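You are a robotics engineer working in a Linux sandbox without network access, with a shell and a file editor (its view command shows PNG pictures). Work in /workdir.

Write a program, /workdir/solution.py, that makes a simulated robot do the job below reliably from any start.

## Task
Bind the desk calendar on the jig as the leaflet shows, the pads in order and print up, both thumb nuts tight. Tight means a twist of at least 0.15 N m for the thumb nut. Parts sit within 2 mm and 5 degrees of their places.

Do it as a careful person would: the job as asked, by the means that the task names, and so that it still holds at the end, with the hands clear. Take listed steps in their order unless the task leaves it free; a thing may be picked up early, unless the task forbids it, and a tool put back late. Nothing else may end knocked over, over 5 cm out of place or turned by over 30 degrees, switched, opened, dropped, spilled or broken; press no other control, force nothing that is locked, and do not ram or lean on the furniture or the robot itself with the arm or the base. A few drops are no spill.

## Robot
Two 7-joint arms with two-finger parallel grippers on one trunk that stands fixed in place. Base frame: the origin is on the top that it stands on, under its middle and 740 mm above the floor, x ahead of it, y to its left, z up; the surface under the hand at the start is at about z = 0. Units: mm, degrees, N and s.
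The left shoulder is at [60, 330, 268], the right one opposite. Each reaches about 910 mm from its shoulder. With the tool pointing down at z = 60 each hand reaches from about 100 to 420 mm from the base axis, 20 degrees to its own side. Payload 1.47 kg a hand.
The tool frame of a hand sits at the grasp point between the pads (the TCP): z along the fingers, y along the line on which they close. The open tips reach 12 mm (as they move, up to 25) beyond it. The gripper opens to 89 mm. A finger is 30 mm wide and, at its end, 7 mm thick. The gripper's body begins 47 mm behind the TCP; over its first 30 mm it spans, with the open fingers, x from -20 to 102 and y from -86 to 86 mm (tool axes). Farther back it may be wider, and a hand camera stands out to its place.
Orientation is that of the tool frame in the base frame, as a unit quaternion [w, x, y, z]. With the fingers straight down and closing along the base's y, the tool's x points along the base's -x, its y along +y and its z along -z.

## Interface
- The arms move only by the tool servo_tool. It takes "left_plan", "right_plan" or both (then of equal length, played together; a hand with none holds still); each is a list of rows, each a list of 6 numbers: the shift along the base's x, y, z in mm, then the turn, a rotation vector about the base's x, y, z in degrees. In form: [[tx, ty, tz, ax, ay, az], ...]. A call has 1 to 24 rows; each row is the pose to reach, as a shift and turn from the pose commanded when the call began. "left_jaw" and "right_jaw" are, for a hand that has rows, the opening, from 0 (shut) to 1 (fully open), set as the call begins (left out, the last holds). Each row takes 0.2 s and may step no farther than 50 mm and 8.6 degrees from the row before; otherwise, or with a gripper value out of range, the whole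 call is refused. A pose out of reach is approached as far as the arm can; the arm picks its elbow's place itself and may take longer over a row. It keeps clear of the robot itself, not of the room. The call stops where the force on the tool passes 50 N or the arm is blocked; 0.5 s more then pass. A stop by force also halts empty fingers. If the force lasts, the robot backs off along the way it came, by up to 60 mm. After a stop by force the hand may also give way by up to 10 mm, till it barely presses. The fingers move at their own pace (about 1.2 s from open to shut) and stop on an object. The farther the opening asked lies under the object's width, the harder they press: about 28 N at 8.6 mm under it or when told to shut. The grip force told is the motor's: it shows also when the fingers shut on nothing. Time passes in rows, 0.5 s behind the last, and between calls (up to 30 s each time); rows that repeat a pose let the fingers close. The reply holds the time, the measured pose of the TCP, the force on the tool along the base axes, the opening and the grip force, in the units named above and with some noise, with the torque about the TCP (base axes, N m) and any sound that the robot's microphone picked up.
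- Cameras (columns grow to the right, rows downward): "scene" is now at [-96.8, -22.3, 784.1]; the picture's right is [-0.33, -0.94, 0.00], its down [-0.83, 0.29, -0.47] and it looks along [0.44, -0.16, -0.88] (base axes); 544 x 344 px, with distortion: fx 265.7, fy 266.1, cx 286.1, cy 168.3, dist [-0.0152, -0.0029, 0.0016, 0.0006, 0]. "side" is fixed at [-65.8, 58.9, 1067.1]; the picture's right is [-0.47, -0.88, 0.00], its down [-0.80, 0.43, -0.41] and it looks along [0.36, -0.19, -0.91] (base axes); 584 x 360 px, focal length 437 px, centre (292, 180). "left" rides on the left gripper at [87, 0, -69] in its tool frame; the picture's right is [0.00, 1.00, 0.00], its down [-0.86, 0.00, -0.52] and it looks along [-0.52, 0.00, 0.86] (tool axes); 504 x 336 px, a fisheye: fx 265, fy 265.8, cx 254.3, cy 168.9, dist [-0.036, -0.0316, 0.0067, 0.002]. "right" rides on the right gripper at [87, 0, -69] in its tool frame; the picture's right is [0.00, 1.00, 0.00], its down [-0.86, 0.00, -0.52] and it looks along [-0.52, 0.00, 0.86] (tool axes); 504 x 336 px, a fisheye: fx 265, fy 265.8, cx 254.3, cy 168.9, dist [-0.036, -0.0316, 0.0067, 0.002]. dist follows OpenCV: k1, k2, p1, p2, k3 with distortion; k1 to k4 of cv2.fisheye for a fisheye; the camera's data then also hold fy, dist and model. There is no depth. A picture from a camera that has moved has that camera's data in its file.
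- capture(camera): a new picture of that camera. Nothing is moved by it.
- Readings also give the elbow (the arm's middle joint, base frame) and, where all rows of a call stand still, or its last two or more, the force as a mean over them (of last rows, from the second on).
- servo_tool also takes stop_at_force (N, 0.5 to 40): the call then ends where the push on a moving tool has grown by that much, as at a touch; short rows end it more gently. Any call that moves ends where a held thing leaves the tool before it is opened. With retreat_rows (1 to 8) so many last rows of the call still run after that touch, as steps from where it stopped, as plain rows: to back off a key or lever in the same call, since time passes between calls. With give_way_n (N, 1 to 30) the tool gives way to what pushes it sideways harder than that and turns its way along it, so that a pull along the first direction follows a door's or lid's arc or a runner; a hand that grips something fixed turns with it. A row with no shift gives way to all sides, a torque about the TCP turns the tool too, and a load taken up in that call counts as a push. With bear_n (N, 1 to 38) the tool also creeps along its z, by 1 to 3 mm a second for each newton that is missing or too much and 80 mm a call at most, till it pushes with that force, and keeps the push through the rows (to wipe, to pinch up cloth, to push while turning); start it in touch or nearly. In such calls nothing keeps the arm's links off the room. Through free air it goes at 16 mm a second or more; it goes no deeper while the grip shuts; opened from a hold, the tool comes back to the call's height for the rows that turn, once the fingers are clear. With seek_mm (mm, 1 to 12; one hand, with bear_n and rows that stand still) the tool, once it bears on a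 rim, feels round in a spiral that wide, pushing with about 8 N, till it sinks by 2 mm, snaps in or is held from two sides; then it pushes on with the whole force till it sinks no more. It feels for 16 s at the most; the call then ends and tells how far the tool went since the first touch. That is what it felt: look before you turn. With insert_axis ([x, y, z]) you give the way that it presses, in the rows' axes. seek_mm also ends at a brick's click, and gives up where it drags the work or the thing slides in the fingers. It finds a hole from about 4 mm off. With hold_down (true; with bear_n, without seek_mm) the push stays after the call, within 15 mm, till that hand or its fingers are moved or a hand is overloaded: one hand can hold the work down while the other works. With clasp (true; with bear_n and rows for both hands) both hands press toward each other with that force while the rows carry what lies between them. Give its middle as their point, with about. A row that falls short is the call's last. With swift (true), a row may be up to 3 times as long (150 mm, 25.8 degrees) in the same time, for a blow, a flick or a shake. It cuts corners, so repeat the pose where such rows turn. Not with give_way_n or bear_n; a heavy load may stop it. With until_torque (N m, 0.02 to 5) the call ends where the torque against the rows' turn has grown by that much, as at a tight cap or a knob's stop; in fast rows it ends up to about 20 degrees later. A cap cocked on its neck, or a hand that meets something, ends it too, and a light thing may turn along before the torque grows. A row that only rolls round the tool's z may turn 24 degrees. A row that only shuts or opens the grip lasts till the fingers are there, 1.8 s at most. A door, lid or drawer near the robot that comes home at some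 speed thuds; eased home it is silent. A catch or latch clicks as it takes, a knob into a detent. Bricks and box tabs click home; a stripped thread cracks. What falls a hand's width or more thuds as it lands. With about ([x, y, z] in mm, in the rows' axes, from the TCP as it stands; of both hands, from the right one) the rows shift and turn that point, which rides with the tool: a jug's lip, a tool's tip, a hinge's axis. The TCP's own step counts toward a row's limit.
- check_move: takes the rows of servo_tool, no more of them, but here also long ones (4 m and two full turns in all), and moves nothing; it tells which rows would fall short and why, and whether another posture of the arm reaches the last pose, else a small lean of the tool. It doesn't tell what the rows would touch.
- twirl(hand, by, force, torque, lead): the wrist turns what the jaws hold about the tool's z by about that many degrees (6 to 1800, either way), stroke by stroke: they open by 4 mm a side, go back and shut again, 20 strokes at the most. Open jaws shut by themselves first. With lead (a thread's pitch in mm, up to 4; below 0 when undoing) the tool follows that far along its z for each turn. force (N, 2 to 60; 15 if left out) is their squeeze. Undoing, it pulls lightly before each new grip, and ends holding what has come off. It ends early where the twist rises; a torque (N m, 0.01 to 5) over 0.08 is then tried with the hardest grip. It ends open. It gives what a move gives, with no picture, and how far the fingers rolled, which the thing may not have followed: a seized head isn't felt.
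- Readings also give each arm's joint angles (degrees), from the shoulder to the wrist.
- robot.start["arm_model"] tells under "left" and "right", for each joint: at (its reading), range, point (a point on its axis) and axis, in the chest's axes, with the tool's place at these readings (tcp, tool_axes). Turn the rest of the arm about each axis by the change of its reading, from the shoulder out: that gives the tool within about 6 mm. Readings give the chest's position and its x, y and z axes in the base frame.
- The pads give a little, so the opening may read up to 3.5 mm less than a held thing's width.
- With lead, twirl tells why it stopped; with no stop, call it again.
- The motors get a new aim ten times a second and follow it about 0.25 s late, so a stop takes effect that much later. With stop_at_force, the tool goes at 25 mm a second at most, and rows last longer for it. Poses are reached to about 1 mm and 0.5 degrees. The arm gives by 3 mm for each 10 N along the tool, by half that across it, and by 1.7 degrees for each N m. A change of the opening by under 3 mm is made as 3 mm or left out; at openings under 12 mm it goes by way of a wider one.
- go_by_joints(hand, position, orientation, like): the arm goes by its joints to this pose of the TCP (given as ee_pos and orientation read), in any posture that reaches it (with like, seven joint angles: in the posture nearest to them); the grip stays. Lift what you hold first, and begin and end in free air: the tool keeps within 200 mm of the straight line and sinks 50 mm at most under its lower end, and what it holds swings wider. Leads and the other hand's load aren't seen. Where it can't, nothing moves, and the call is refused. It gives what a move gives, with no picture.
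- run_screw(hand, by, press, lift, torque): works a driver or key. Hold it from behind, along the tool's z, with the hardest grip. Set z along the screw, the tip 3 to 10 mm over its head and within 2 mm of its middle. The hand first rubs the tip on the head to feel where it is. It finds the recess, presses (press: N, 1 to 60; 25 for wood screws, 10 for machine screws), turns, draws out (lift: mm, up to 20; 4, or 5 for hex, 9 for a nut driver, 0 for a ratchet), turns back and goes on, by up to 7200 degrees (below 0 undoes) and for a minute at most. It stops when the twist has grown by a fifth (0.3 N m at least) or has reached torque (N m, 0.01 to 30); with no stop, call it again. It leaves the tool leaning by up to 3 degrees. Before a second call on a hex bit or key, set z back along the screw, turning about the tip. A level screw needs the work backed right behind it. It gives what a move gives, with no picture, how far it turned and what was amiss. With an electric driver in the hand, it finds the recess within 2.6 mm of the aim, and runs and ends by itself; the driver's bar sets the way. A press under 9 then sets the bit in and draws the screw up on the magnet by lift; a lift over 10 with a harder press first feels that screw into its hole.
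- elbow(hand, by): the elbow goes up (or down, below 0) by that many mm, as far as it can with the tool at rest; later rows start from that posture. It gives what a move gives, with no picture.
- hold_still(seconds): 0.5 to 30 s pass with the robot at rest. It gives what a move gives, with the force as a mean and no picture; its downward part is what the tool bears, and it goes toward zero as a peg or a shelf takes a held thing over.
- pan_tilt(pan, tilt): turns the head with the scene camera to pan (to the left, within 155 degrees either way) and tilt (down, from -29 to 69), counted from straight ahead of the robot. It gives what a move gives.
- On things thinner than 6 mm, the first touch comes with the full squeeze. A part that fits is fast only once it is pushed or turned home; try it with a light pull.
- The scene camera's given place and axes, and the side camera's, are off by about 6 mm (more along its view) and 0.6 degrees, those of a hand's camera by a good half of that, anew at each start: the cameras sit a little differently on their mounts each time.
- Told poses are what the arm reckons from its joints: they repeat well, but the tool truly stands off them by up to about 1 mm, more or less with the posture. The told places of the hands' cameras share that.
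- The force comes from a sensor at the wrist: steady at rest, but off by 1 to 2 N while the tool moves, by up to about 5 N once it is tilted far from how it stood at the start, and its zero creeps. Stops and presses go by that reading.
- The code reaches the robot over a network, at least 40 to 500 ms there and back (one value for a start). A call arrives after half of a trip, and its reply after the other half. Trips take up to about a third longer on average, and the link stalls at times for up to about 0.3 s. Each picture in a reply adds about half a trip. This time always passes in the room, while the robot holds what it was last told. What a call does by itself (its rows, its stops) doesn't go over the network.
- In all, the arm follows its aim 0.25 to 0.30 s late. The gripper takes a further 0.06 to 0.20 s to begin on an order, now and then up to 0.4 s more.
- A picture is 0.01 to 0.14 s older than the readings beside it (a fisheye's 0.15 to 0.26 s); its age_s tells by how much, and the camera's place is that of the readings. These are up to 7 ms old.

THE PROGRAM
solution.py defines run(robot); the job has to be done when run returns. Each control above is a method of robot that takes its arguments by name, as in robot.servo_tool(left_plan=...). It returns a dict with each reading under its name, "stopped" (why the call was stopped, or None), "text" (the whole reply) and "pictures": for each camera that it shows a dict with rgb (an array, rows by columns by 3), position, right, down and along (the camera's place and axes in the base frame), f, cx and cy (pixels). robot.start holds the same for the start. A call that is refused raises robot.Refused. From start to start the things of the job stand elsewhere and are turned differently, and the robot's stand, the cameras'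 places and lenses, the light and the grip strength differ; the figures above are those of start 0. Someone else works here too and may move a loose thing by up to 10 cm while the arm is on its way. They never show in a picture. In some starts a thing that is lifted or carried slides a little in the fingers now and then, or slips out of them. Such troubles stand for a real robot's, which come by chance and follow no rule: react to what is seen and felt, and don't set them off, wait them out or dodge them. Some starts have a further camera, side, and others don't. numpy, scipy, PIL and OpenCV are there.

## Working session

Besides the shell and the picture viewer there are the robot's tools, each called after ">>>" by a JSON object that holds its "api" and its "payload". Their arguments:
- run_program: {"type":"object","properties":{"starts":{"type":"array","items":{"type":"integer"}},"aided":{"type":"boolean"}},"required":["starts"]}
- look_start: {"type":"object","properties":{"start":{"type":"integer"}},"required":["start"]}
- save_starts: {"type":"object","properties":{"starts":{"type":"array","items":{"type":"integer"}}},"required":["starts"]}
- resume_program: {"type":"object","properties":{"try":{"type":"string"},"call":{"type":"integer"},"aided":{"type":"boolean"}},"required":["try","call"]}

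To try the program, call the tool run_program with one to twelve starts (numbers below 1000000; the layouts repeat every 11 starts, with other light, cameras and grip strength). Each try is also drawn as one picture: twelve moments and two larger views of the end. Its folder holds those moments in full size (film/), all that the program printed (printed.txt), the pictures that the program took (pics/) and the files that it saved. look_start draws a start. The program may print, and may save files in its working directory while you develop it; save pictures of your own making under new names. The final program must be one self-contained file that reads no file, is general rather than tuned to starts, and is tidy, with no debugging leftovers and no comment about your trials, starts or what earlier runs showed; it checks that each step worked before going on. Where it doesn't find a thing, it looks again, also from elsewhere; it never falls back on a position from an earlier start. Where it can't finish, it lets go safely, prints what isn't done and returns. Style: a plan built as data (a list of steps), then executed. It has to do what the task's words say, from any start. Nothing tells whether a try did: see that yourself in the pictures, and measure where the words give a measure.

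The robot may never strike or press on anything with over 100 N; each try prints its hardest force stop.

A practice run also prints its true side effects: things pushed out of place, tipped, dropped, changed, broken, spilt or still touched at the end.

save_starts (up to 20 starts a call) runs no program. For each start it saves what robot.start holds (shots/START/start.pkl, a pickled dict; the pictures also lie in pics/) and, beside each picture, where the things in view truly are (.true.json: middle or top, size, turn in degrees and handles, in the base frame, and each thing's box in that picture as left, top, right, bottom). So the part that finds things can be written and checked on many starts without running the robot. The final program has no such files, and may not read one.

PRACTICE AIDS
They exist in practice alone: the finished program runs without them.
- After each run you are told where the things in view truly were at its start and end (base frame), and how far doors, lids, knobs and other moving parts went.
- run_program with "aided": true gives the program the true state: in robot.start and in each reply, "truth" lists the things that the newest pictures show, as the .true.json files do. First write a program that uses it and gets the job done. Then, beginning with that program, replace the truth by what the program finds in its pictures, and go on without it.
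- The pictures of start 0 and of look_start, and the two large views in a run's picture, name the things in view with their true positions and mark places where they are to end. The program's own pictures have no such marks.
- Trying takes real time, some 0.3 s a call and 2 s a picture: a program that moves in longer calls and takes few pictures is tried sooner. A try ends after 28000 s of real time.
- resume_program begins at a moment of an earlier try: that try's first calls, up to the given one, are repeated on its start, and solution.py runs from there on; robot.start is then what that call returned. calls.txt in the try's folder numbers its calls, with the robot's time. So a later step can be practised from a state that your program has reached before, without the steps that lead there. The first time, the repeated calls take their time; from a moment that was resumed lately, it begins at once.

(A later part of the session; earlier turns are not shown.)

```bash
cd /workdir && cat src/7a_grips.py src/7b_look.py
```

```text
# ---------------------------------------------------------------- how to take a part

@dataclass
class Choice:
    """One way to take a part to a seat."""
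    merit: float
    hand: Hand
    grip: np.ndarray        # the tool's pose in the part's frame
    idle: np.ndarray        # the other arm's posture meanwhile
    posture: np.ndarray     # the arm's posture above the part


def width_of(name):
    return {"binding post": 2 * POST_RADIUS, "thumb nut": 2 * NUT_RADIUS}.get(name) or SHEETS[name].size[0]


def slant_of(name, grip):
    """How far a sheet is turned about its length from lying square between the fingers."""
    return np.degrees(np.arctan(grip[2, 1] / grip[0, 1])) if name in SHEETS else 0.0


def width_in(name, grip):
    slant = np.radians(abs(slant_of(name, grip)))
    return width_of(name) * np.cos(slant) + (SHEETS[name].size[2] * np.sin(slant) if name in SHEETS else 0)


def clear_opening(name):
    return width_of(name) + 15


def grip_at(name, along, height, yaw, tilt):
    """The tool's pose with the middle of its fingertips so far along a line across the part, and
    their lowest corner at this height; a tilt raises the camera's side."""
    tips = shift(along, 0, height + FINGER_WIDTH / 2 * abs(np.sin(np.radians(tilt))))
    return turn(z=yaw) @ tips @ DOWN @ turn(y=tilt) @ shift(z=-tip_depth(width_of(name)))


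def grips_of(part, to_bind):
    """The grips on a part as pairs of a strain and the tool's pose in the part's frame: those with
    which it can be bound, or those that only get it out of an awkward place or right it."""
    name, yaws = part.name, range(0, 360, 15)
    if name in SHEETS:
        return grips_of_sheet(part, to_bind)
    if toppled(part):
        return [] if to_bind else grips_of_toppled(part)
    if name == "thumb nut":
        ways = [(0, 0)] if to_bind else [(-7, 0), (7, 0), (-5, 15), (6, 12), (-6, -12), (-7, 30), (7, -27)]
        return [(abs(tilt) / 100, grip_at(name, along, 3.5, yaw, tilt)) for along, tilt in ways for yaw in yaws]
    return [(abs(tilt) / 70, grip_at(name, 5, 30 - abs(tilt) / 8, yaw, tilt))
            for tilt in (0, 15, 30, -20) for yaw in yaws]


def grips_of_sheet(part, to_bind):
    """Grips across a sheet, with the fingers closing level; they reach under it where there is room."""
    name, grips = part.name, []
    slant = np.degrees(np.arctan2(-part.pose[2, 0], part.pose[2, 2]))
    square = inverse(resting(name, slant))
    places = (0, -12, 12, -23, 23) if to_bind else (0, -35, 35, -55, 55)
    for yaw, tilt, along in itertools.product((90, -90), (0, 10, 20, 30, 40, -10, -20), places):
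        room = carry(part.pose @ square @ turn(z=yaw), (along, 0, 0))[2]
        middle = along + FINGER_WIDTH / 2 * np.sign(tilt) * (1 - np.cos(np.radians(tilt)))
        for strain, height in ((0.0, -2.5 - 0.05 * abs(tilt)), (0.3, SHEETS[name].size[2] / 2 - 2)):
            if strain or room > 6:
                grip = square @ grip_at(name, middle, height, yaw, tilt)
                grips.append((strain + abs(tilt) / 80 + abs(along) / 200, grip))
    return [] if to_bind and abs(slant) > SQUARE else grips


def grips_of_toppled(part):
    """Grips with which toppled brass can be turned toward upright, and some that only move it."""
    name = part.name
    tilt = next((tilt for tilt in BRASS[name] if abs(tilt - tilt_of(part.pose)) <= 4), tilt_of(part.pose))
    rest = resting(name, tilt)
    x, _, z = carry(rest, middle_of_brass(name))
    grips = [(0.0, grip_at(name, along, height, 180, lean)) for along, height, lean in RIGHTING.get(tilt, ())]
    grips += [(0.7, shift(x) @ grip_at(name, along, max(0.5, z - 13), yaw, lean))
              for along in (0, -9, 9) for yaw in (0, 180) for lean in (0, 15)]
    return [(strain, turn(z=spin) @ inverse(rest) @ grip)
            for strain, grip in grips for spin in (range(0, 360, 30) if tilt == 180 else (0,))]


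def rest_for(name, grip):
    """How a part that is held so is set down: a sheet that is held aslant so that it falls flat, and
    brass as nearly upright as the hand can lean over the desk."""
    if name in SHEETS:
        slant = slant_of(name, grip)
        return resting(name, np.clip(slant, -52, 52) if abs(slant) > SQUARE else 0)
    square = turn(z=-yaw_of(grip))
    ahead, _, up = (square @ grip)[:3, 2]
    lean = np.degrees(np.arctan2(-ahead, -up))
    return inverse(square) @ resting(name, -lean if lean < -40 else min(0, MOST_LEAN - lean)) @ square


def serves(hand):
    """Whether the held part can be bound with this grip: a sheet has to be held square and near its
    middle, a post from above and a nut on the tool's axis."""
    name = hand.part.name
    tips = carry(hand.grip, (0, 0, tip_depth(width_of(name))))
    if not hand.sure:
        return False
    if name == "thumb nut":
        return np.hypot(*tips[:2]) < 3 and tilt_of(hand.grip) > 175
    if name == "binding post":
        return tilt_of(hand.grip) > 140 and tips[2] > 18
    return abs(tips[1]) < 32 and abs(slant_of(name, hand.grip)) <= SQUARE


def seats_of(name, slot, stack):
    """The poses in the jig's frame in which this part may go on a stack so high."""
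    if name == "binding post":
        return [level(POCKET_X, POCKET_YS[slot], JIG_SIZE[2] - POCKET_DEPTH, yaw) for yaw in range(0, 360, 90)]
    if name == "thumb nut":
        return [level(POCKET_X, POCKET_YS[slot], stack, yaw) for yaw in range(0, 360, 30)]
    hole_x = SHEETS[name].hole_x
    return [level(POCKET_X - hole_x, 0, stack, yaw) for yaw in ((0,) if hole_x else (0, 180))]


def spare_seats(desk, part):
    """Poses in the jig's frame at the roomiest place on the desk between the arms."""
    things = [*desk.low_boxes(part)[1:], leaflet_box(desk.leaflet)]
    spots = [(x, y, 15.0) for x in range(230, 440, 20) for y in range(-220, 160, 20)]
    x, y, _ = max(spots, key=lambda spot: gap_to_boxes(np.array([[spot]]), 0, things))
    return [inverse(desk.jig) @ level(x, y, 0, yaw) for yaw in range(0, 360, 30)]


def poses_at(hand, name, grip, seat):
    """The tool's poses just over a seat, with the turns that start a nut on its post."""
    tool = hand.jig @ shift(z=10) @ seat @ grip
    screwed = name == "thumb nut" and seat[2, 3] > JIG_SIZE[2]
    return [tool @ turn(z=roll) for roll in ((0, 65, 130, 195) if screwed else (0,))]


def best_seat(desk, hand, part, grip, seats, idle=None, beat=0.0):
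    """The ease, the posture above it and the seat that suit this grip best."""
    best, low, rest = (beat, None, None), desk.low_boxes(part), rest_for(part.name, grip)
    for seat in seats:
        poses = poses_at(hand, part.name, grip, seat @ rest)
        ease, posture = desk.reach(hand, [above(poses[0]), *poses], clear_opening(part.name), low, idle, best[0])
        if posture is not None:
            best = (ease, posture, seat @ rest)
    return best


def hidden(part, tool, low):
    """Whether something stands between a brass part and the camera as the hand comes down to it."""
    line = np.linspace(part.pose[:3, 3] + (0, 0, 8), carry(shift(z=35) @ tool, CAMERA_IN_TOOL), 12)
    return part.name in BRASS and gap_to_boxes(line[None, 1:], 9, low) < 0


def shunned(hand, tool, mishaps):
    """The strain that is added for a tool pose near those at which this hand has failed."""
    return sum(0.4 * np.exp(-(np.linalg.norm(difference(failed, tool)) / 30) ** 2)
               for culprit, failed in mishaps if culprit is hand)


def choose(desk, part, seats, grips, mishaps):
    """The best way to take this part to one of the seats, or None."""
    options, low = [], desk.low_boxes(part)
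    for hand, (strain, grip) in itertools.product(desk.hands, grips):
        strain += 0.3 * hidden(part, part.pose @ grip, low) + shunned(hand, part.pose @ grip, mishaps)
        for index, idle in enumerate(desk.parks(desk.other(hand))):
            bother = 0.05 * index + (0.05 + abs(idle[2]) / 1000) * (np.abs(desk.other(hand).posture - idle).max() > 15)
            options.append((strain + bother, hand, idle, grip))
    best, opening = None, clear_opening(part.name)
    for strain, hand, idle, grip in sorted(options, key=lambda option: option[0]):
        beat = LEAST_EASE if best is None else best.merit + strain + 0.03
        if beat >= 1:
            break
        tool = part.pose @ grip
        ease, posture = desk.reach(hand, [above(tool), shift(z=3) @ tool], opening, low, idle, beat)
        if posture is not None:
            seat_ease, seat_posture, _ = best_seat(desk, hand, part, grip, seats, idle, beat)
            if seat_posture is not None:
                best = Choice(min(ease, seat_ease) - strain, hand, grip, idle, posture)
    return best


def choose_drag(desk, part, mishaps):
    """The best way to draw a part out of a tight place with shut fingers pressed on it, and the
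    shift to draw it by; or None."""
    points, low = carry(part.pose, part.points(15)), desk.low_boxes(part)
    points[:, 2] = np.maximum(points[:, 2], points[:, 2].min() + 3)
    middle = (points.min(axis=0) + points.max(axis=0)) / 2
    things = [leaflet_box(desk.leaflet), *(thing for thing in low if top_of(thing) > points[:, 2].min())]
    spare = (desk.jig @ spare_seats(desk, part)[0])[:3, 3]

    def promise(way):
        gaps = [min(30, gap_to_boxes((points + share * way)[None], 0, things)) for share in (0.2, 0.4, 0.6, 0.8, 1)]
        return np.mean(gaps) + 2 * min(gaps) - np.linalg.norm((middle + way - spare)[:2]) / 10

    way = max((carry(turn(z=bearing), (DRAG, 0, 0)) for bearing in range(0, 360, 15)), key=promise)
    contacts = [middle + along * part.pose[:3, 1] for along in ((0, -35, 35) if part.name in SHEETS else (0,))]
    best, surface = None, carry(part.pose, part.points(4))
    for hand, contact, yaw, aside, lean in itertools.product(desk.hands, contacts, range(0, 360, 30), (0, -12, 12), (0, 25)):
        height = surface[np.hypot(*(surface - contact)[:, :2].T) < 10, 2].max()
        tool = level(*contact[:2], height + 2 + lean / 4, yaw) @ shift(aside) @ DOWN @ turn(y=lean) @ shift(z=-tip_depth(0))
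        strain = (lean + abs(aside) + np.linalg.norm(contact - middle) / 2) / 100 + shunned(hand, tool, mishaps)
        for idle in desk.parks(desk.other(hand)):
            beat = LEAST_EASE if best is None else best.merit + strain + 0.03
            ease, posture = desk.reach(hand, [above(tool), tool, shift(*way) @ tool], 0.0, low, idle, beat)
            if posture is not None:
                best = Choice(ease - strain, hand, inverse(part.pose) @ tool, idle, posture)
    return best, way


# ---------------------------------------------------------------- looking round

class Lookout:
    """Finds the jig and the parts, and keeps the desk's record of them."""

    def __init__(self, desk):
        self.desk = desk
        self.leads = []     # where parts were last known to be
        self.doubts = []    # where brass was seen that could not be made out
        self.viewpoints = []

    def view_of(self, picture, mount=(0.0,) * 6):
        balls = [hand.arm.balls(hand.posture, hand.opening) for hand in self.desk.hands]
        centres = np.vstack([MAST_BALLS[:, :3]] + [centres[0] for centres, _ in balls])
        radii = np.concatenate([MAST_BALLS[:, 3]] + [radii for _, radii in balls])
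        return View(picture, (centres, radii), self.desk.leaflet, mount)

    def look(self, hand):
        return self.view_of(hand.photograph(), hand.mount)

    def overviews(self):
        """Pictures of the whole desk: those of the start, then new ones with the head turned."""
        robot = self.desk.robot
        yield from (robot.start["pictures"][name] for name in ("scene", "side") if name in robot.start["pictures"])
        for pan, tilt in ((-15, 58), (10, 62), (-35, 55), (0, 48)):
            robot.pan_tilt(pan=pan, tilt=tilt)
            yield robot.capture(camera="scene")["pictures"]["scene"]

    def find_jig(self):
        desk = self.desk
        for picture in self.overviews():
            view = self.view_of(picture)
            seen = find_flat(view, "jig", 0, (300, 0, 450), 4.0)
            leaflet = None if seen is None else find_leaflet(view, seen.pose)
            if leaflet is not None:
                desk.jig, desk.leaflet = on_desk(seen.pose), leaflet
                return
        raise Trouble("the jig and its leaflet were not found")

    def calibrate(self, hand):
        """Looks at the jig from four sides and two heights, and so learns how the camera sits."""
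        desk, sightings = self.desk, []
        desk.make_room(hand)
        x, y = desk.jig[:2, 3]
        bearing = np.degrees(np.arctan2(y - hand.arm.shoulder[1], x - hand.arm.shoulder[0]))
        stops = []
        for roll in (50, 135, 225, 310):
            low = level(x, y, 85, bearing + roll) @ DOWN
            ways = [desk.reach(hand, [low @ shift(0, aside, -110), low], FULL_OPENING, desk.low_boxes(), beat=0.3)
                    for aside in (70, -70)]
            posture = max(ways, key=lambda way: way[0])[1]
            stops += [] if posture is None else [(posture, low)]
        for posture, low in sorted(stops, key=lambda stop: stop[0][6], reverse=bool(hand.posture[6] > 0)):
            desk.travel(hand, posture)
            views = [self.look(hand)]
            hand.move(low)
            for view in views + [self.look(hand)]:
                seen = find_flat(view, "jig", 0, (x, y, 45))
                sightings += [] if seen is None else [(view, seen.pose)]
        if len(sightings) < 4:
            raise Trouble(f"the {hand.side} camera does not show the jig")
        hand.mount, hand.jig = calibration(sightings)
        if np.abs(hand.mount[3:]).max() > 3:
            raise Trouble(f"the views of the jig by the {hand.side} camera make no sense")
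        desk.leaflet = shift(*(hand.jig - desk.jig)[:3, 3]) @ desk.leaflet
        desk.jig = hand.jig
        for view, _ in sightings:
            view.camera = view.told @ small_motion(hand.mount)
        return [view for view, _ in sightings]

    def look_at(self, place, closer=False):
        """A view of this place by the nearest free hand that gets there, if it can from a new
        viewpoint; or None."""
        desk = self.desk
        stands = ((140, 0), (140, 70), (190, 100)) if closer else ((220, 0), (170, 60))
        for hand in sorted(desk.hands, key=lambda hand: (hand.part is not None, apart(hand.pose, shift(*place)))):
            idle, options = desk.parks(desk.other(hand))[0], []
            for yaw, (height, back) in itertools.product(range(0, 360, 45), stands):
                pose = level(*place[:2], height + place[2], yaw) @ shift(-back) @ DOWN
                ease, posture = desk.reach(hand, [pose], hand.opening, desk.low_boxes(), idle, 0.4)
                if posture is not None:
                    stale = sum(np.exp(-(np.linalg.norm(carry(pose, CAMERA_IN_TOOL) - eye) / 100) ** 2)
                                for eye in self.viewpoints)
                    options.append((ease - back / 400 - np.abs(posture - hand.posture).max() / 1000 - stale, posture))
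            for _, posture in sorted(options, key=lambda option: -option[0])[:2]:
                try:
                    desk.make_room(hand, idle)
                    desk.travel(hand, posture)
                except Trouble:
                    continue
                self.viewpoints.append(carry(hand.pose, CAMERA_IN_TOOL))
                return self.look(hand)
        return None

    def sight(self, view, names):
        """Sightings of loose brass, and of the sheets with these names."""
        desk = self.desk
        screens = [*desk.fixtures(), *(screen for part in desk.parts for screen in part.boxes()
                                       if part.step or part.name in SHEETS and part.name not in names)]
        view = without(view, desk.bound_brass(), screens)
        sightings, doubts = find_brass(view, desk.lifted.intersection(desk.missing()))
        self.doubts += [place for place in doubts if self.on_top(place)]
        for name in names:
            if name in SHEETS and (view.likeness(name) * view.free > 0.5).sum() > 500:
                known = [part.pose[:3, 3] for part in desk.loose(name)]
                region = (*known[0][:2], 130) if known else (*view.on_level([view.centre - (0, 40)], 0)[0, :2], 280)
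                heights = [known[0][2] if known else 0 if name == "header bar" else 10]
                heights += [desk.stack(), POST_TOP] if self.lost_at_jig() else []
                tries = (find_flat(view, name, z, region, 3.0, name in desk.lifted) for z in heights)
                sightings.append(next(filter(None, tries), None))
        return [seen for seen in sightings if seen and self.on_top(seen.pose[:3, 3])]

    def note(self, view, names):
        """Records what the view shows of brass and of the parts with these names, and returns those parts."""
        desk, noted, sightings = self.desk, [], self.sight(view, names)
        for seen in sightings:
            kin = [part for part in desk.loose(seen.name)
                   if all(other is seen or apart(other.pose, part.pose) > 12 for other in sightings)]
            part = min(kin, key=lambda part: apart(part.pose, seen.pose), default=None)
            if seen.name in desk.missing() and (part is None or apart(part.pose, seen.pose) > 12):
                part = Part(seen.name, seen.pose, seen.grain)
                desk.parts.append(part)
            if part is not None:
                if seen.grain < part.grain + 0.1 or apart(part.pose, seen.pose) > 12:
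                    part.update(seen)
                if part.name in SHEETS.keys() - desk.lifted and abs(part.pose[2, 3] - RAIL_HEIGHT) < 6:
                    desk.racks[part.name] = rack_boxes(part.pose)
                noted.append(part)
        return noted

    def on_top(self, place):
        """Whether this point lies over the desk."""
        x, y, _ = carry(inverse(self.desk.jig), place)
        return place[0] > DESK_BEGINS and x < 400 and -500 < y < 640

    def lost_at_jig(self):
        return any(apart(shift(*lead), self.desk.jig) < 130 for lead in self.leads)

    def hints(self, visited):
        """The places that call for a look, the likeliest first, each with how often it has had one."""
        desk = self.desk
        brass = [part.pose for part in desk.parts if part.name in BRASS]
        sheets = [sheet for part in desk.loose(*SHEETS) for sheet in part.boxes()]
        doubts = [place for place in self.doubts if set(desk.missing()) & set(BRASS)
                  and all(apart(shift(*place), pose) > 20 for pose in brass)]
        plain = [place for place in doubts if not sheets or gap_to_boxes(place[None, None], 0, sheets) > 30]
        rounds = [(self.leads, 1), (plain, 1), (self.leads, 3), (doubts, 2 * bool(self.leads or len(visited) > 14))]
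        for places, most in rounds:
            for place in places:
                visits = sum(np.hypot(*(place - spot)[:2]) < 45 for spot in visited)
                if visits < most:
                    yield place, visits

    def search(self, views=()):
        """Looks over the desk till all parts are on record: where there are hints first, then
        wherever most is still unseen."""
        desk, views, visited = self.desk, list(views), []
        cells = [(x, y, 0.0) for x in range(110, 700, 50) for y in range(-650, 500, 50)]
        cells = np.array([cell for cell in cells if self.on_top(cell)
                          and gap_to_boxes(np.array([[cell]]) + (0, 0, 20), 0, [leaflet_box(desk.leaflet)]) > 0])
        closeness = np.exp(-(np.linalg.norm(cells[:, None] - cells, axis=2) / 120) ** 2)
        worth = np.exp(-np.linalg.norm(cells - [*self.leads, desk.jig[:3, 3]][0], axis=1) / (150 if self.leads else 300))
        for _ in range(45):
            for view in views:
                self.note(view, desk.missing())
                worth *= [0.15 if view.grain(cell) < 1.3 and view.shows(ring(30, 0, *cell[:2])).mean() > 0.9 else 1
                          for cell in cells]
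            if not desk.missing():
                self.leads, self.doubts, self.viewpoints = [], [], []
                return
            spot, visits = next(self.hints(visited), (cells[(closeness @ worth * worth ** 0.3).argmax()], 0))
            visited.append(spot)
            worth *= 1 - 0.8 * np.exp(-(np.linalg.norm((cells - spot)[:, :2], axis=1) / 80) ** 2)
            view = self.look_at(spot * (1, 1, 0), closer=visits > 0)
            views = [] if view is None else [view]
        raise Trouble("not found: " + ", ".join(desk.missing()))

    def locate(self, hand, part, leeway):
        """Looks at a loose part from close by; it has to be within leeway of where it was."""
        before, view = part.pose, self.look(hand)
        part.grain = np.inf
        if toppled(part) or part not in self.note(view, [part.name]):
            seen = fit(view, part.name, part.pose, resting_freedom(part.name, part.pose), 4.0)
            holes_in_sight = part.name in SHEETS and facing(view, seen.pose) > 0.4
            if seen.support < 0.6 or seen.shown < 0.5 or holes_in_sight and seen.openings < 0.5:
                self.lose(part)
                raise Trouble(f"the {part.name} is no longer where it was")
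            part.update(seen)
        if np.abs(difference(before, part.pose)).max() > leeway:
            raise Trouble(f"the {part.name} does not lie as it was last seen")

    def lose(self, part):
        self.desk.parts.remove(part)
        self.leads.insert(0, part.pose[:3, 3] * (1, 1, 0))

    def inspect(self, hand):
        """Sees how the held part sits between the fingers."""
        name, view = hand.part.name, self.look(hand)
        freedom = np.array(HELD_FREEDOM[name if name in BRASS else "sheet"])
        for wide in (1, 3):
            seen = fit(view, name, hand.pose @ inverse(hand.grip), wide * freedom, 4.0 * wide)
            hand.sure = seen.support > (0.6 if wide == 1 else 0.75)
            if hand.sure:
                hand.grip = inverse(seen.pose) @ hand.pose
                return

    def in_seat(self, view, name, seat):
        """Whether the view shows this part at this pose. What is under a sheet has the same outline,
        so its colour has to reach into all corners."""
        seen = fit(view, name, seat, (2, 2, 2, 2, 2, 2), 3.0)
        if seen.support < 0.65 or seen.shown < 0.3 or np.any(np.abs(difference(seat, seen.pose)) > (4, 4, 3, 4, 4, 5)):
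            return False
        if name in BRASS:
            return True
        under = ["jig", *(part.name for part in self.desk.parts if part.step and part.name in SHEETS)][-1]
        view = without(view, self.desk.bound_brass())
        corners = [coloured_as(view, seen, (name, under), x * np.array((0.55, 0.85)), y * np.array((0.6, 0.95)))
                   for x in (-1, 1) for y in (-1, 1)]
        return under not in corners and corners.count(name) >= 2


def on_desk(pose):
    return level(pose[0, 3], pose[1, 3], 0, yaw_of(pose))


def calibration(sightings):
    """The camera's mount and the jig's pose that agree best with these views of the jig."""
    views, poses = zip(*sightings)
    values = np.r_[np.zeros(6), poses[0][:2, 3], yaw_of(poses[0])]
    for reach in (2.0, 1.5):
        edges = [fit(view, "jig", pose, (3, 3, 3, 0.5, 0.5, 1), reach) for view, pose in zip(views, poses)]

        def misses(values):
            jig = level(*values[6:8], 0, values[8])
            return np.concatenate([
                ((view.project(carry(jig, seen.points), view.told @ small_motion(values[:6])) - seen.pixels)
                 * seen.outward).sum(axis=1) for view, seen in zip(views, edges)] + [values[:6] / (10, 10, 10, 1, 1, 1)])

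        values = least_squares(misses, least_squares(misses, values).x, loss="cauchy", f_scale=0.5).x
        jig = level(*values[6:8], 0, values[8])
        poses = [view.camera @ inverse(view.told @ small_motion(values[:6])) @ jig for view in views]
    if np.median(np.abs(misses(values))) > 1.5:
        raise Trouble("the views of the jig do not agree")
    return values[:6], jig
```

```bash
cd /workdir && cat src/8_job.py src/9_run.py; cat t38.py; cat devcommon.py dev_job.py dev_stress.py
```

```text
# ---------------------------------------------------------------- the job

class Binder:
    """Carries out the steps of the plan."""

    def __init__(self, robot):
        self.desk = Desk(robot)
        self.eyes = Lookout(self.desk)
        self.mishaps = []   # hands, each with a tool pose at which it failed to take a part

    def to_do(self):
        """The steps of the plan whose part is not in its place yet."""
        done = [part.step for part in self.desk.parts]
        return [step for step in PLAN if step not in done]

    def persist(self, action, *arguments):
        """Tries a step till it has worked."""
        for attempt in range(TRIES):
            try:
                if attempt:
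                    self.recover()
                return action(*arguments)
            except Trouble as trouble:
                print(f"Setback: {trouble}.")
        raise Trouble(f"a step failed {TRIES} times")

    def recover(self):
        """Raises the hands after a trouble; what they still hold stays in them."""
        for hand in self.desk.hands:
            if hand.slipped:
                part, hand.part = hand.part, None
                part.pose = hand.pose @ inverse(hand.grip)
                self.eyes.lose(part)
            if hand.pose[2, 3] < TRAVEL_HEIGHT - 20:
                hand.slide(above(hand.pose), 9.0)

    def prepare(self):
        if self.desk.jig is None:
            self.eyes.find_jig()
        self.eyes.search([view for hand in self.desk.hands if hand.jig is None for view in self.eyes.calibrate(hand)])

    def bind(self, name, slot):
        """One step of the plan."""
        desk, seats = self.desk, seats_of(name, slot, self.desk.stack())
        if name in desk.missing() and self.eyes.lost_at_jig() and self.on_after_all(name, seats[0]):
            if name == "thumb nut":
                self.finish(*self.return_to(seats), name)
        else:
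            hand, seat = self.deliver(name, seats)
            {"binding post": self.set_post, "thumb nut": self.start_nut}.get(name, self.thread)(hand, seat)
            self.eyes.lose(self.let_go(hand, seat))
            self.finish(hand, seat, name)
        desk.parts.append(Part(name, desk.jig @ seats[0], step=(name, slot)))

    def finish(self, hand, seat, name):
        """Tightens the part if it is a nut, draws the hand back and sees that the part is in its seat."""
        if name == "thumb nut":
            self.tighten(hand, seat)
        hand.move(shift(z=45) @ hand.pose, 9.0)
        if not self.eyes.in_seat(self.eyes.look(hand), name, hand.jig @ seat):
            raise Trouble(f"the {name} is not seen in its place")

    def on_after_all(self, name, seat):
        """Whether a part that was lost at the jig is in its seat, or for a nut, on its post."""
        places = [shift(z=z) @ self.desk.jig @ seat for z in ((0, 5) if name == "thumb nut" else (0,))]
        views = (self.eyes.look_at(self.desk.jig[:3, 3], closer) for closer in (False, True))
        return any(self.eyes.in_seat(view, name, place) for view in views if view for place in places)

    def return_to(self, seats):
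        """Brings an open hand to over a nut that is on its post, and returns that hand and the seat."""
        desk = self.desk
        nut, grip = Part("thumb nut", desk.jig @ seats[0]), grip_at("thumb nut", 0, 3.5, 0, 0)
        choice = choose(desk, nut, seats, [(0.0, turn(z=yaw) @ grip) for yaw in range(0, 360, 30)], [])
        if choice is None:
            raise Trouble("no hand can get at the nut")
        _, posture, seat = best_seat(desk, choice.hand, nut, grip, seats, choice.idle)
        desk.make_room(choice.hand, choice.idle)
        desk.travel(choice.hand, posture)
        return choice.hand, seat

    def deliver(self, name, seats):
        """Brings a part of this name to above a seat, and returns the hand and that seat. A part
        that cannot go on as it is held is set down and taken anew."""
        for _ in range(5):
            hand = next((hand for hand in self.desk.hands if hand.part), None) or self.fetch(name, seats)
            seat = self.bring(hand, seats) if serves(hand) else None
            if seat is not None:
                return hand, seat
            self.set_aside(hand)
        raise Trouble(f"no grip on the {name} serves")

    def fetch(self, name, seats):
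        """Picks up the nearest part of this name, and returns the hand that holds it. Where it
        lies awkwardly, any grip will do that gets it to a better place, or it is dragged out first."""
        desk = self.desk
        for _ in range(4):
            self.eyes.search()
            for part in sorted(desk.loose(name), key=lambda part: (toppled(part), apart(part.pose, desk.jig @ seats[0]))):
                choice = choose(desk, part, seats, grips_of(part, True), self.mishaps)
                if choice is None or choice.merit < (0.5 if name == "thumb nut" else 0.0):
                    relay = choose(desk, part, spare_seats(desk, part), grips_of(part, False), self.mishaps)
                    choice = relay if relay and (choice is None or relay.merit > choice.merit + 0.1) else choice
                if choice is not None:
                    self.take(part, choice)
                    return choice.hand
            self.drag(part)
        raise Trouble(f"no hand can take the {name}")

    def drag(self, part):
        """Presses shut fingers on the part and draws it toward a freer place."""
        choice, way = choose_drag(self.desk, part, self.mishaps)
        if choice is None:
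            self.eyes.lose(part)
            raise Trouble(f"no hand can get at the {part.name}")
        hand = choice.hand
        self.approach(part, choice)
        self.eyes.lose(part)
        hand.move(shift(z=25) @ part.pose @ choice.grip, 20.0, 0.0)
        if hand.lower(40):
            hand.play([(*way * row / 12, 0, 0, 0) for row in range(1, 13)], bear_n=4)
        hand.rise(TRAVEL_HEIGHT, 12.0)

    def approach(self, part, choice):
        """Goes to above the part and looks at it again. This way to it counts as a mishap till it has worked."""
        self.mishaps.append((choice.hand, part.pose @ choice.grip))
        self.desk.make_room(choice.hand, choice.idle)
        self.desk.travel(choice.hand, choice.posture)
        self.eyes.locate(choice.hand, part, 20.0)

    def take(self, part, choice):
        """Looks at the part twice on the way down to it, grips it and lifts it a little."""
        desk, hand, name = self.desk, choice.hand, part.name
        self.approach(part, choice)
        hand.move(shift(z=35) @ part.pose @ choice.grip, 20.0, clear_opening(name))
        self.eyes.locate(hand, part, 10.0)
        tool = part.pose @ choice.grip
        hand.settle(shift(z=25) @ tool)
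        if hand.slide(tool, 4.0, stop_at_force=6.0) and hand.pose[2, 3] > tool[2, 3] + 2.5:
            raise Trouble(f"the fingers met something on their way to the {name}")
        hand.jaws(max(0.0, width_in(name, choice.grip) - 9))
        if not width_in(name, choice.grip) - 4.5 < hand.opening < width_of(name) + 3:
            hand.jaws(clear_opening(name))
            raise Trouble(f"the fingers did not close on the {name}")
        self.mishaps.pop()
        desk.lifted.add(name)
        hand.part, hand.grip, hand.sure = part, inverse(part.pose) @ hand.pose, False
        hand.move(shift(z=25) @ hand.pose, 6.0)
        self.eyes.inspect(hand)

    def bring(self, hand, seats):
        """Carries the held part to above the seat that suits best, and returns that seat, or None
        if it can get to none."""
        _, posture, seat = best_seat(self.desk, hand, hand.part, hand.grip, seats)
        if posture is not None:
            self.desk.haul(hand, posture, poses_at(hand, hand.part.name, hand.grip, seat))
        return seat

    def hover(self, hand, pose):
        """Holds the part at this pose in the jig's frame, and sees that it still sits well in the fingers."""
        hand.move(hand.jig @ pose @ hand.grip, 20.0)
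        self.eyes.inspect(hand)
        if not serves(hand):
            raise Trouble(f"the {hand.part.name} has shifted in the fingers")

    def let_go(self, hand, seat):
        """Opens the fingers, and returns the part that they held."""
        part, hand.part = hand.part, None
        part.pose = hand.jig @ seat
        hand.jaws(clear_opening(part.name))
        return part

    def set_aside(self, hand):
        """Sets the held part down on a free place of the desk."""
        seat = self.bring(hand, spare_seats(self.desk, hand.part))
        if seat is None:
            raise Trouble(f"there is no place to set the {hand.part.name} down")
        hand.move(hand.jig @ shift(z=10) @ seat @ hand.grip, 20.0)
        hand.lower(18)
        part = self.let_go(hand, seat)
        if tilt_of(seat) > SQUARE or not hand.sure:
            self.eyes.lose(part)
        hand.move(shift(z=45) @ hand.pose, 9.0)

    def set_post(self, hand, seat):
        """Stands the post on the jig beside its pocket, to feel the top and to see both at one
        level, then lowers it into the pocket."""
        name = hand.part.name
        beside = shift(0, -20 * np.sign(seat[1, 3]), POCKET_DEPTH) @ seat
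        self.hover(hand, shift(z=10) @ beside)
        hand.move(hand.jig @ shift(z=6) @ beside @ hand.grip)
        if not hand.lower(14):
            raise Trouble("the post does not meet the jig")
        top, view = hand.pose[2, 3], self.eyes.look(hand)
        post = hand.pose @ inverse(hand.grip)
        jig = fit(without(view, [(name, post)]), "jig", hand.jig, (2, 2, 1, 0.3, 0.3, 0.5), 2.0).pose
        post[2, 3] = jig[2, 3] + JIG_SIZE[2]
        hand.grip = inverse(fit(view, name, post, (2, 2, 0, 1, 1, 5), 2.0).pose) @ hand.pose
        hand.move(shift(z=3) @ hand.pose)
        if not hand.ease_down(jig @ shift(z=-3) @ seat @ hand.grip, top - POCKET_DEPTH + 1.5, 3.0):
            raise Trouble("the post does not go into its pocket")

    def thread(self, hand, seat):
        """Lowers a sheet over both posts, till the fingertips are just above the stack."""
        over = at_height(seat, POST_TOP)
        self.hover(hand, shift(z=12) @ over)
        hand.move(hand.jig @ shift(z=5) @ over @ hand.grip)
        goal = hand.jig @ shift(z=3) @ seat @ hand.grip
        if not hand.ease_down(goal, goal[2, 3] + 2.5, 7.0):
            raise Trouble(f"the {hand.part.name} does not go down the posts")

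    def start_nut(self, hand, seat):
        """Sets the nut on its post and starts it on the thread under a light push."""
        over = at_height(seat, POST_TOP)
        self.hover(hand, shift(z=10) @ over)
        hand.settle(hand.jig @ shift(z=4) @ over @ hand.grip)
        if not hand.lower(14, 1.0, 4.0):
            raise Trouble("the nut does not meet its post")
        for _ in range(3):
            hand.play([(0, 0, 0, 0, 0, -8 * row) for row in range(1, 9)], bear_n=5)

    def tighten(self, hand, seat):
        """Spins the nut down till its twist is felt. The tool wanders as it rolls, so it is set
        back on the post's axis, with the fingertips clear of the bar, before every two turns."""
        name = "thumb nut"
        x, y, z = (hand.jig @ seat)[:3, 3]
        for _ in range(10):
            hand.jaws(clear_opening(name))
            hand.settle(level(x, y, z + 5.5 + tip_depth(width_of(name)), yaw_of(hand.pose)) @ DOWN)
            if hand.twirl() > 1.2 * TIGHT:
                return
        raise Trouble("the nut does not get tight")

    def stand_clear(self):
        """Sets down what is still held, and parks the arms."""
        actions = [(self.set_aside, hand) for hand in self.desk.hands if hand.part and not hand.slipped]
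        actions += [(self.desk.park, hand) for hand in self.desk.hands if self.desk.jig is not None]
        for action, hand in actions:
            try:
                action(hand)
            except Trouble as trouble:
                print(f"While clearing away: {trouble}.")


def run(robot):
    binder = Binder(robot)
    try:
        binder.persist(binder.prepare)
        for name, slot in binder.to_do():
            binder.persist(binder.bind, name, slot)
    except Trouble as trouble:
        print(f"Giving up: {trouble}.")
    binder.stand_clear()
    left = ", ".join(name for name, _ in binder.to_do())
    print(f"Not yet bound: {left}." if left else "The calendar is bound.")
from vw import *
V=load('029'); name='header bar'; ims=[]
for v in V[:14]:
    tr=[level(273,-123,0,1+w)@shift(-4.5)@resting(name,90) for w in (0,180)]
    tr=max(tr,key=lambda p:facing(v,p))
    if v.shows(carry(tr,np.vstack(SHAPES[name][0]))).mean()<.7 or v.grain(tr[:3,3])>1.5: continue
    d=types=None
    v.screens=[box(v.jig,(-26,26),(-85,85),(0,30))]+[b for n,p,s in v.parts if s for b in Part(n,p).boxes()]
    s=fit(v,name,tr,(3,3,1,0,3,2),3.0)
    P=best_places(v,name,9,lambda u,w:(np.abs(u)<=9)&(np.abs(w)<=75),lambda u,w:(np.abs(u)<=19)&(np.abs(w)<=85),(*v.on_level([v.centre-(0,40)],0)[0,:2],280),3.0,np.arange(-90,90,4))
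    print(v.n,'facing %.2f g%.2f shown %.2f sup %.2f open %.2f miss %.2f'%(facing(v,s.pose),s.grain,s.shown,s.support,s.openings,s.miss),coloured_as(v,s),[(round(float(a),2),p[:2,3].round().tolist()) for a,p in P])
    c=v.project([273,-123,9]); b=(max(0,c[0]-110),max(0,c[1]-110)); b=(min(b[0],284),min(b[1],116))
    ims.append(paint(v,[(name,s.pose)],1.75,(b[0],b[1],b[0]+220,b[1]+220)))
show(ims[:8],1560)


# ================================================================ development hook
import pickle, time, traceback, base64, sys
np.set_printoptions(precision=2, suppress=True, linewidth=220)
LOG = open("log.txt", "w")
def log(*a): print(*a, file=LOG); LOG.flush()
def fmt(p): return "(%.1f %.1f %.1f | %.1f %.1f %.1f)" % (*p[:3, 3], *Rotation.from_matrix(p[:3, :3]).as_euler("xyz", degrees=True))
T0 = time.time()
VIEWS, DESK, STATES, CALLS, TRUTH = [], [], [], [0], [None]
class Counting:
    def __init__(self, robot): self._r = robot; self.start = robot.start; self.Refused = robot.Refused
    def __getattr__(self, name):
        f = getattr(self._r, name)
        def call(**k):
            CALLS[0] += 1
            try: r = f(**k)
            except self.Refused as e: log(CALLS[0], name, "REFUSED", e, k.get("hand"), k.get("like"), [h.posture for h in DESK[0].hands]); raise
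            side = k.get("hand") or ("left" if "left_plan" in k else "right" if "right_plan" in k else None)
            if side:
                p = shift(*r[side + "_ee_pos"]); p[:3, :3] = Rotation.from_quat(np.roll(r[side + "_orientation"], -1)).as_matrix()
                rows = k.get(side + "_plan"); rest = {a: b for a, b in k.items() if a not in (side + "_plan", "hand", "position", "orientation", "like")}
                log(CALLS[0], "%.0fs" % r["time"], name[:5], side[0], (len(rows), np.round(rows[-1], 1).tolist()) if rows else "", rest or "", "->", fmt(p @ DOWN), "F", r[side + "_force"], "M", r[side + "_moment"], "o", r[side + "_opening"], r["stopped"] or "")
                extra = [l for l in r["text"].split("\n") if not l.startswith(("left_", "right_", "time", "chest", "head pan"))]
                if name not in ("go_by_joints", "servo_tool") or r["stopped"] or "sound" in r["text"]: log("    text:", " | ".join(extra)[:400])
            else: log(CALLS[0], name, k, "view", len(VIEWS))
            if name == "twirl" and "fingers rolled" not in r:
                log("    KEYS:", [k for k in r if not k.startswith(("left_", "right_"))]); r["fingers rolled"] = float(re.search(r"rolled: (\S+)", r["text"])[1])
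            if r.get("truth"): TRUTH[:] = [r["truth"]]
            return r
        return call
_view_init = View.__init__
def _init(self, picture, robot_balls, leaflet=None, mount=(0.0,) * 6):
    _view_init(self, picture, robot_balls, leaflet, mount)
    self.number = len(VIEWS)
    VIEWS.append(dict(picture=picture, balls=robot_balls, leaflet=leaflet, mount=np.array(mount), call=CALLS[0], truth=TRUTH[0], postures=[h.posture for h in DESK[0].hands], fits=[], parts=[(p.name, p.pose, p.step) for p in DESK[0].parts],
                      hands=[(h.side, h.pose, h.opening, h.jig, h.part and h.part.name, h.grip) for h in DESK[0].hands]))
View.__init__ = _init
_desk_init = Desk.__init__
def _dinit(self, robot):
    _desk_init(self, robot); DESK.append(self)
Desk.__init__ = _dinit
_fit = fit
def fit(view, name, pose, freedom, reach, *a, **k):
    s = _fit(view, name, pose, freedom, reach, *a, **k)
    who = sys._getframe(1).f_code.co_name
    if who not in ("<listcomp>", "<genexpr>", "find_flat", "made_out", "rested", "calibration"):
        log("    fit", who, name, fmt(s.pose), "d", difference(pose, s.pose), "shown %.2f sup %.2f open %.2f miss %.2f" % (s.shown, s.support, s.openings, s.miss))
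        VIEWS[view.number]["fits"].append((name, s.pose))
    return s
_update = Part.update
def _upd(self, seen):
    _update(self, seen); log("    seen", self.name, fmt(self.pose), "grain %.2f sup %.2f" % (seen.grain, seen.support))
    VIEWS[-1]["fits"].append((self.name, self.pose))
Part.update = _upd
_choose = choose
def choose(desk, part, *a, **k):
    c = _choose(desk, part, *a, **k)
    log("    choose", part.name, fmt(part.pose), c and (c.hand.side, round(c.merit, 2), fmt(part.pose @ c.grip @ DOWN), c.idle.round().tolist()))
    return c
_trouble_init = Trouble.__init__
def _tinit(self, *a): _trouble_init(self, *a); log("!!! TROUBLE", *a)
Trouble.__init__ = _tinit
def state_of(binder):
    d = binder.desk
    return dict(calls=CALLS[0], jig=d.jig, leaflet=d.leaflet, racks=d.racks.copy(), lifted=set(d.lifted), leads=list(binder.eyes.leads), parts=[dict(vars(p)) for p in d.parts],
                hands=[(h.mount, h.jig, d.parts.index(h.part) if h.part in d.parts else None, h.grip) for h in d.hands])
def restore(binder, S):
    d = binder.desk; d.jig, d.leaflet, d.racks = S["jig"], S["leaflet"], S["racks"]; CALLS[0] = S["calls"]; d.lifted = S.get("lifted", set())
    binder.eyes.leads = list(S.get("leads", [np.array([283., -178, 0])] if len(S["parts"]) < 11 else []))
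    d.parts = [Part(**p) for p in S["parts"]]
    for h, (m, j, i, g) in zip(d.hands, S["hands"]): h.mount, h.jig, h.grip, h.part, h.sure = m, j, g, None if i is None else d.parts[i], True
def mark(binder, label):
    log("=====", len(STATES), label, "call", CALLS[0], "cpu %.0f" % time.process_time(), "wall %.0f" % (time.time() - T0)); STATES.append((label, pickle.loads(pickle.dumps(state_of(binder)))))
def marking(method):
    f = getattr(Binder, method)
    def g(self, *a, **k):
        mark(self, (method,) + tuple(x for x in a if isinstance(x, (str, int)) or x is None)); return f(self, *a, **k)
    setattr(Binder, method, g)
for m in ("bind", "set_post", "start_nut", "thread", "drag"): marking(m)
def dump():
    pickle.dump(dict(views=VIEWS, mounts={h.side: h.mount for h in DESK[0].hands}, jigs={h.side: h.jig for h in DESK[0].hands}), open("views.pkl", "wb"))
    pickle.dump(STATES, open("states.pkl", "wb"))
STATE = None
_run = run
def run(robot):
    global Binder
    B = Binder
    def make(r):
        b = B(r)
        if STATE: restore(b, STATE)
        return b
    Binder = make
    try: _run(Counting(robot))
    except Exception:
        traceback.print_exc(limit=-3)
    print("calls", CALLS[0], "views", len(VIEWS), "time", DESK[0].hands[0].reading["time"], "cpu", round(time.process_time()))
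    dump()
TRIES = 6
RNG, DROPPED, LAST = [None], set(), [None]
_trace = Hand.trace
def trace(self, poses):
    d = DESK[0]
    if RNG[0] is None: RNG[0] = np.random.default_rng(int(abs(d.jig[0, 3] * 1e4)) % 100000 + SALT)
    key = (self.part.name, sum(p.step is not None for p in d.parts))
    if key not in DROPPED and apart(poses[-1], d.jig) < 90:
        DROPPED.add(key)
        if RNG[0].random() < CHANCE.get(self.part.name, CHANCE[None]):
            k = max(1, len(poses) - int(RNG[0].choice(BACK)))
            _trace(self, poses[:k]); part = self.part; p = self.pose @ inverse(self.grip)
            print("DROP", part.name, "at", fmt(inverse(d.jig) @ p), "call", CALLS[0]); log("DROP", part.name, fmt(p)); LAST[0] = part.name
            self.play(np.zeros((4, 6)), width_of(part.name) + 5)
            self.play(np.zeros((6, 6)), max(0, width_of(part.name) - 12))
            return _trace(self, poses[k - 1:])
    return _trace(self, poses)
Hand.trace = trace
_look = Lookout.look
def look(self, hand):
    v = _look(self, hand)
    if LAST[0] and TRUTH[0] and self.desk.missing():
        T = TRUTH[0] if isinstance(TRUTH[0], list) else TRUTH[0].get("things", [])
        for t in T:
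            if t["name"].endswith(LAST[0]): log("    TRUTH", t["name"], t.get("centre"), "yaw", t.get("yaw"), "tilt", t.get("tilt"))
    return v
Lookout.look = look
_search = Lookout.search
def search(self, views=()):
    try: return _search(self, views)
    except Trouble as t:
        if "not found" in str(t): raise RuntimeError(str(t))
        raise
Lookout.search = search
```

```bash
cd /workdir && cat sub.py vw.py && cat t28.py && cp -r src src_029
```

```text
def sub(path, a, b):
    path='/workdir/'+path
    s=open(path).read(); assert s.count(a)==1,(path,a,s.count(a)); open(path,'w').write(s.replace(a,b))
def between(path, a, b, new):
    """replace from the start of a up to (not including) b; b None = end of file"""
    path='/workdir/'+path
    s=open(path).read(); assert s.count(a)==1,(path,a,s.count(a)); i=s.index(a); j=len(s) if b is None else s.index(b,i+1)
    open(path,'w').write(s[:i]+new+s[j:])
from t1 import *
import glob,sys
from fitdev import show
def load(run):
    D=pickle.load(open(glob.glob(f'runs/{run}*/views.pkl')[0],'rb')); out=[]
    for n,w in enumerate(D['views']):
        p=w['picture']; side=min(w['hands'],key=lambda h:np.linalg.norm(h[1][:3,3]-p['position']))
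        v=View(p,w['balls'],w['leaflet'],D['mounts'][side[0]] if p.get('model')=='fisheye' else np.zeros(6)); v.rgb=p['rgb']; v.side=side[0]; v.hand=side; v.n=n; v.jig=D['jigs'][side[0]]; v.fits=w['fits']; v.parts=w['parts']; out.append(v)
    return out
def paint(v,fits,k=2,box=None,col=(0,255,255)):
    im=cv2.resize(v.rgb,None,fx=k,fy=k,interpolation=cv2.INTER_CUBIC)
    for name,pose in fits:
        for u in v.project(carry(pose,outline(v,name,pose)[0])): cv2.circle(im,tuple(np.round((u+.5)*k-.5).astype(int).tolist()),0 if k<3 else 1,col,-1)
    if box: im=im[int(box[1]*k):int(box[3]*k),int(box[0]*k):int(box[2]*k)].copy()
    cv2.putText(im,str(v.n),(3,16),0,.6,(255,255,255),2); return im
if __name__=='__main__':
    V=load(sys.argv[1]); k=float(sys.argv[2]); box=[int(a) for a in sys.argv[3].split(',')] if sys.argv[3]!='-' else None
    show([paint(V[int(n)],V[int(n)].fits,k,box) for n in sys.argv[4:]],1560)
# sheet detection over saved views
from vw import *
import collections,time
from multiprocessing import Pool
def job(run):
    C=collections.Counter(); s=int(run.split('start')[1]); V=load(run); D=pickle.load(open(glob.glob(f'runs/{run}*/views.pkl')[0],'rb'))
    for v in (V[1:17] if run[:3]=='017' else V[14:30] if run[:3]=='021' else V[-22:]):
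        if v.hand[4]: continue
        T=[t for t in (D['views'][v.n].get('truth') or truth(s%11)) if t['name'].replace('walnut ','') in SHEETS]
        v.screens=[box(v.jig,(-26,26),(-85,85),(0,30))]
        for name in SHEETS:
            t=[t for t in T if t['name'].endswith(name)]; seen=None; t0=time.time()
            if (v.likeness(name)*v.free>.5).sum()>500:
                seen=find_flat(v,name,0 if name=='header bar' else 10,(*v.on_level([v.centre-(0,40)],0)[0,:2],280),3.0,True); C['time']+=time.time()-t0; C['calls']+=1
            if t: t=t[0]; p=level(*t['centre'][:2],t['foot_top_z'][0],t['yaw']+90); vis=v.shows(carry(p,np.vstack(SHAPES[name][0]))).all() and v.grain(p[:3,3])<1.3
            else: vis=False
            if seen:
                e=carry(seen.pose,(0,0,SHEETS[name].size[2]/2))-t['centre'] if t else np.full(3,99); dy=wrapped(yaw_of(seen.pose)-yaw_of(p),SYMMETRY.get(name,360)) if t else 0
                ok=t and np.abs(e).max()<6 and abs(dy)<3 and abs(tilt_of(seen.pose)-t.get('tilt',0))<3; C[name,'ok' if ok else 'BAD']+=1
                if not ok: print(run,v.n,name,e.round(1),round(dy),'tilt %.0f g%.2f m%.2f s%.2f sh%.2f'%(tilt_of(seen.pose),seen.grain,seen.miss,seen.support,seen.shown))
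            elif vis: C[name,'missed']+=1; print(run,v.n,name,'missed g%.2f'%v.grain(p[:3,3]))
    sys.stdout.flush(); return C
runs=sys.argv[1:]
with Pool(2) as P: print(sorted(sum(P.map(job,runs,1),collections.Counter()).items(),key=str))
```

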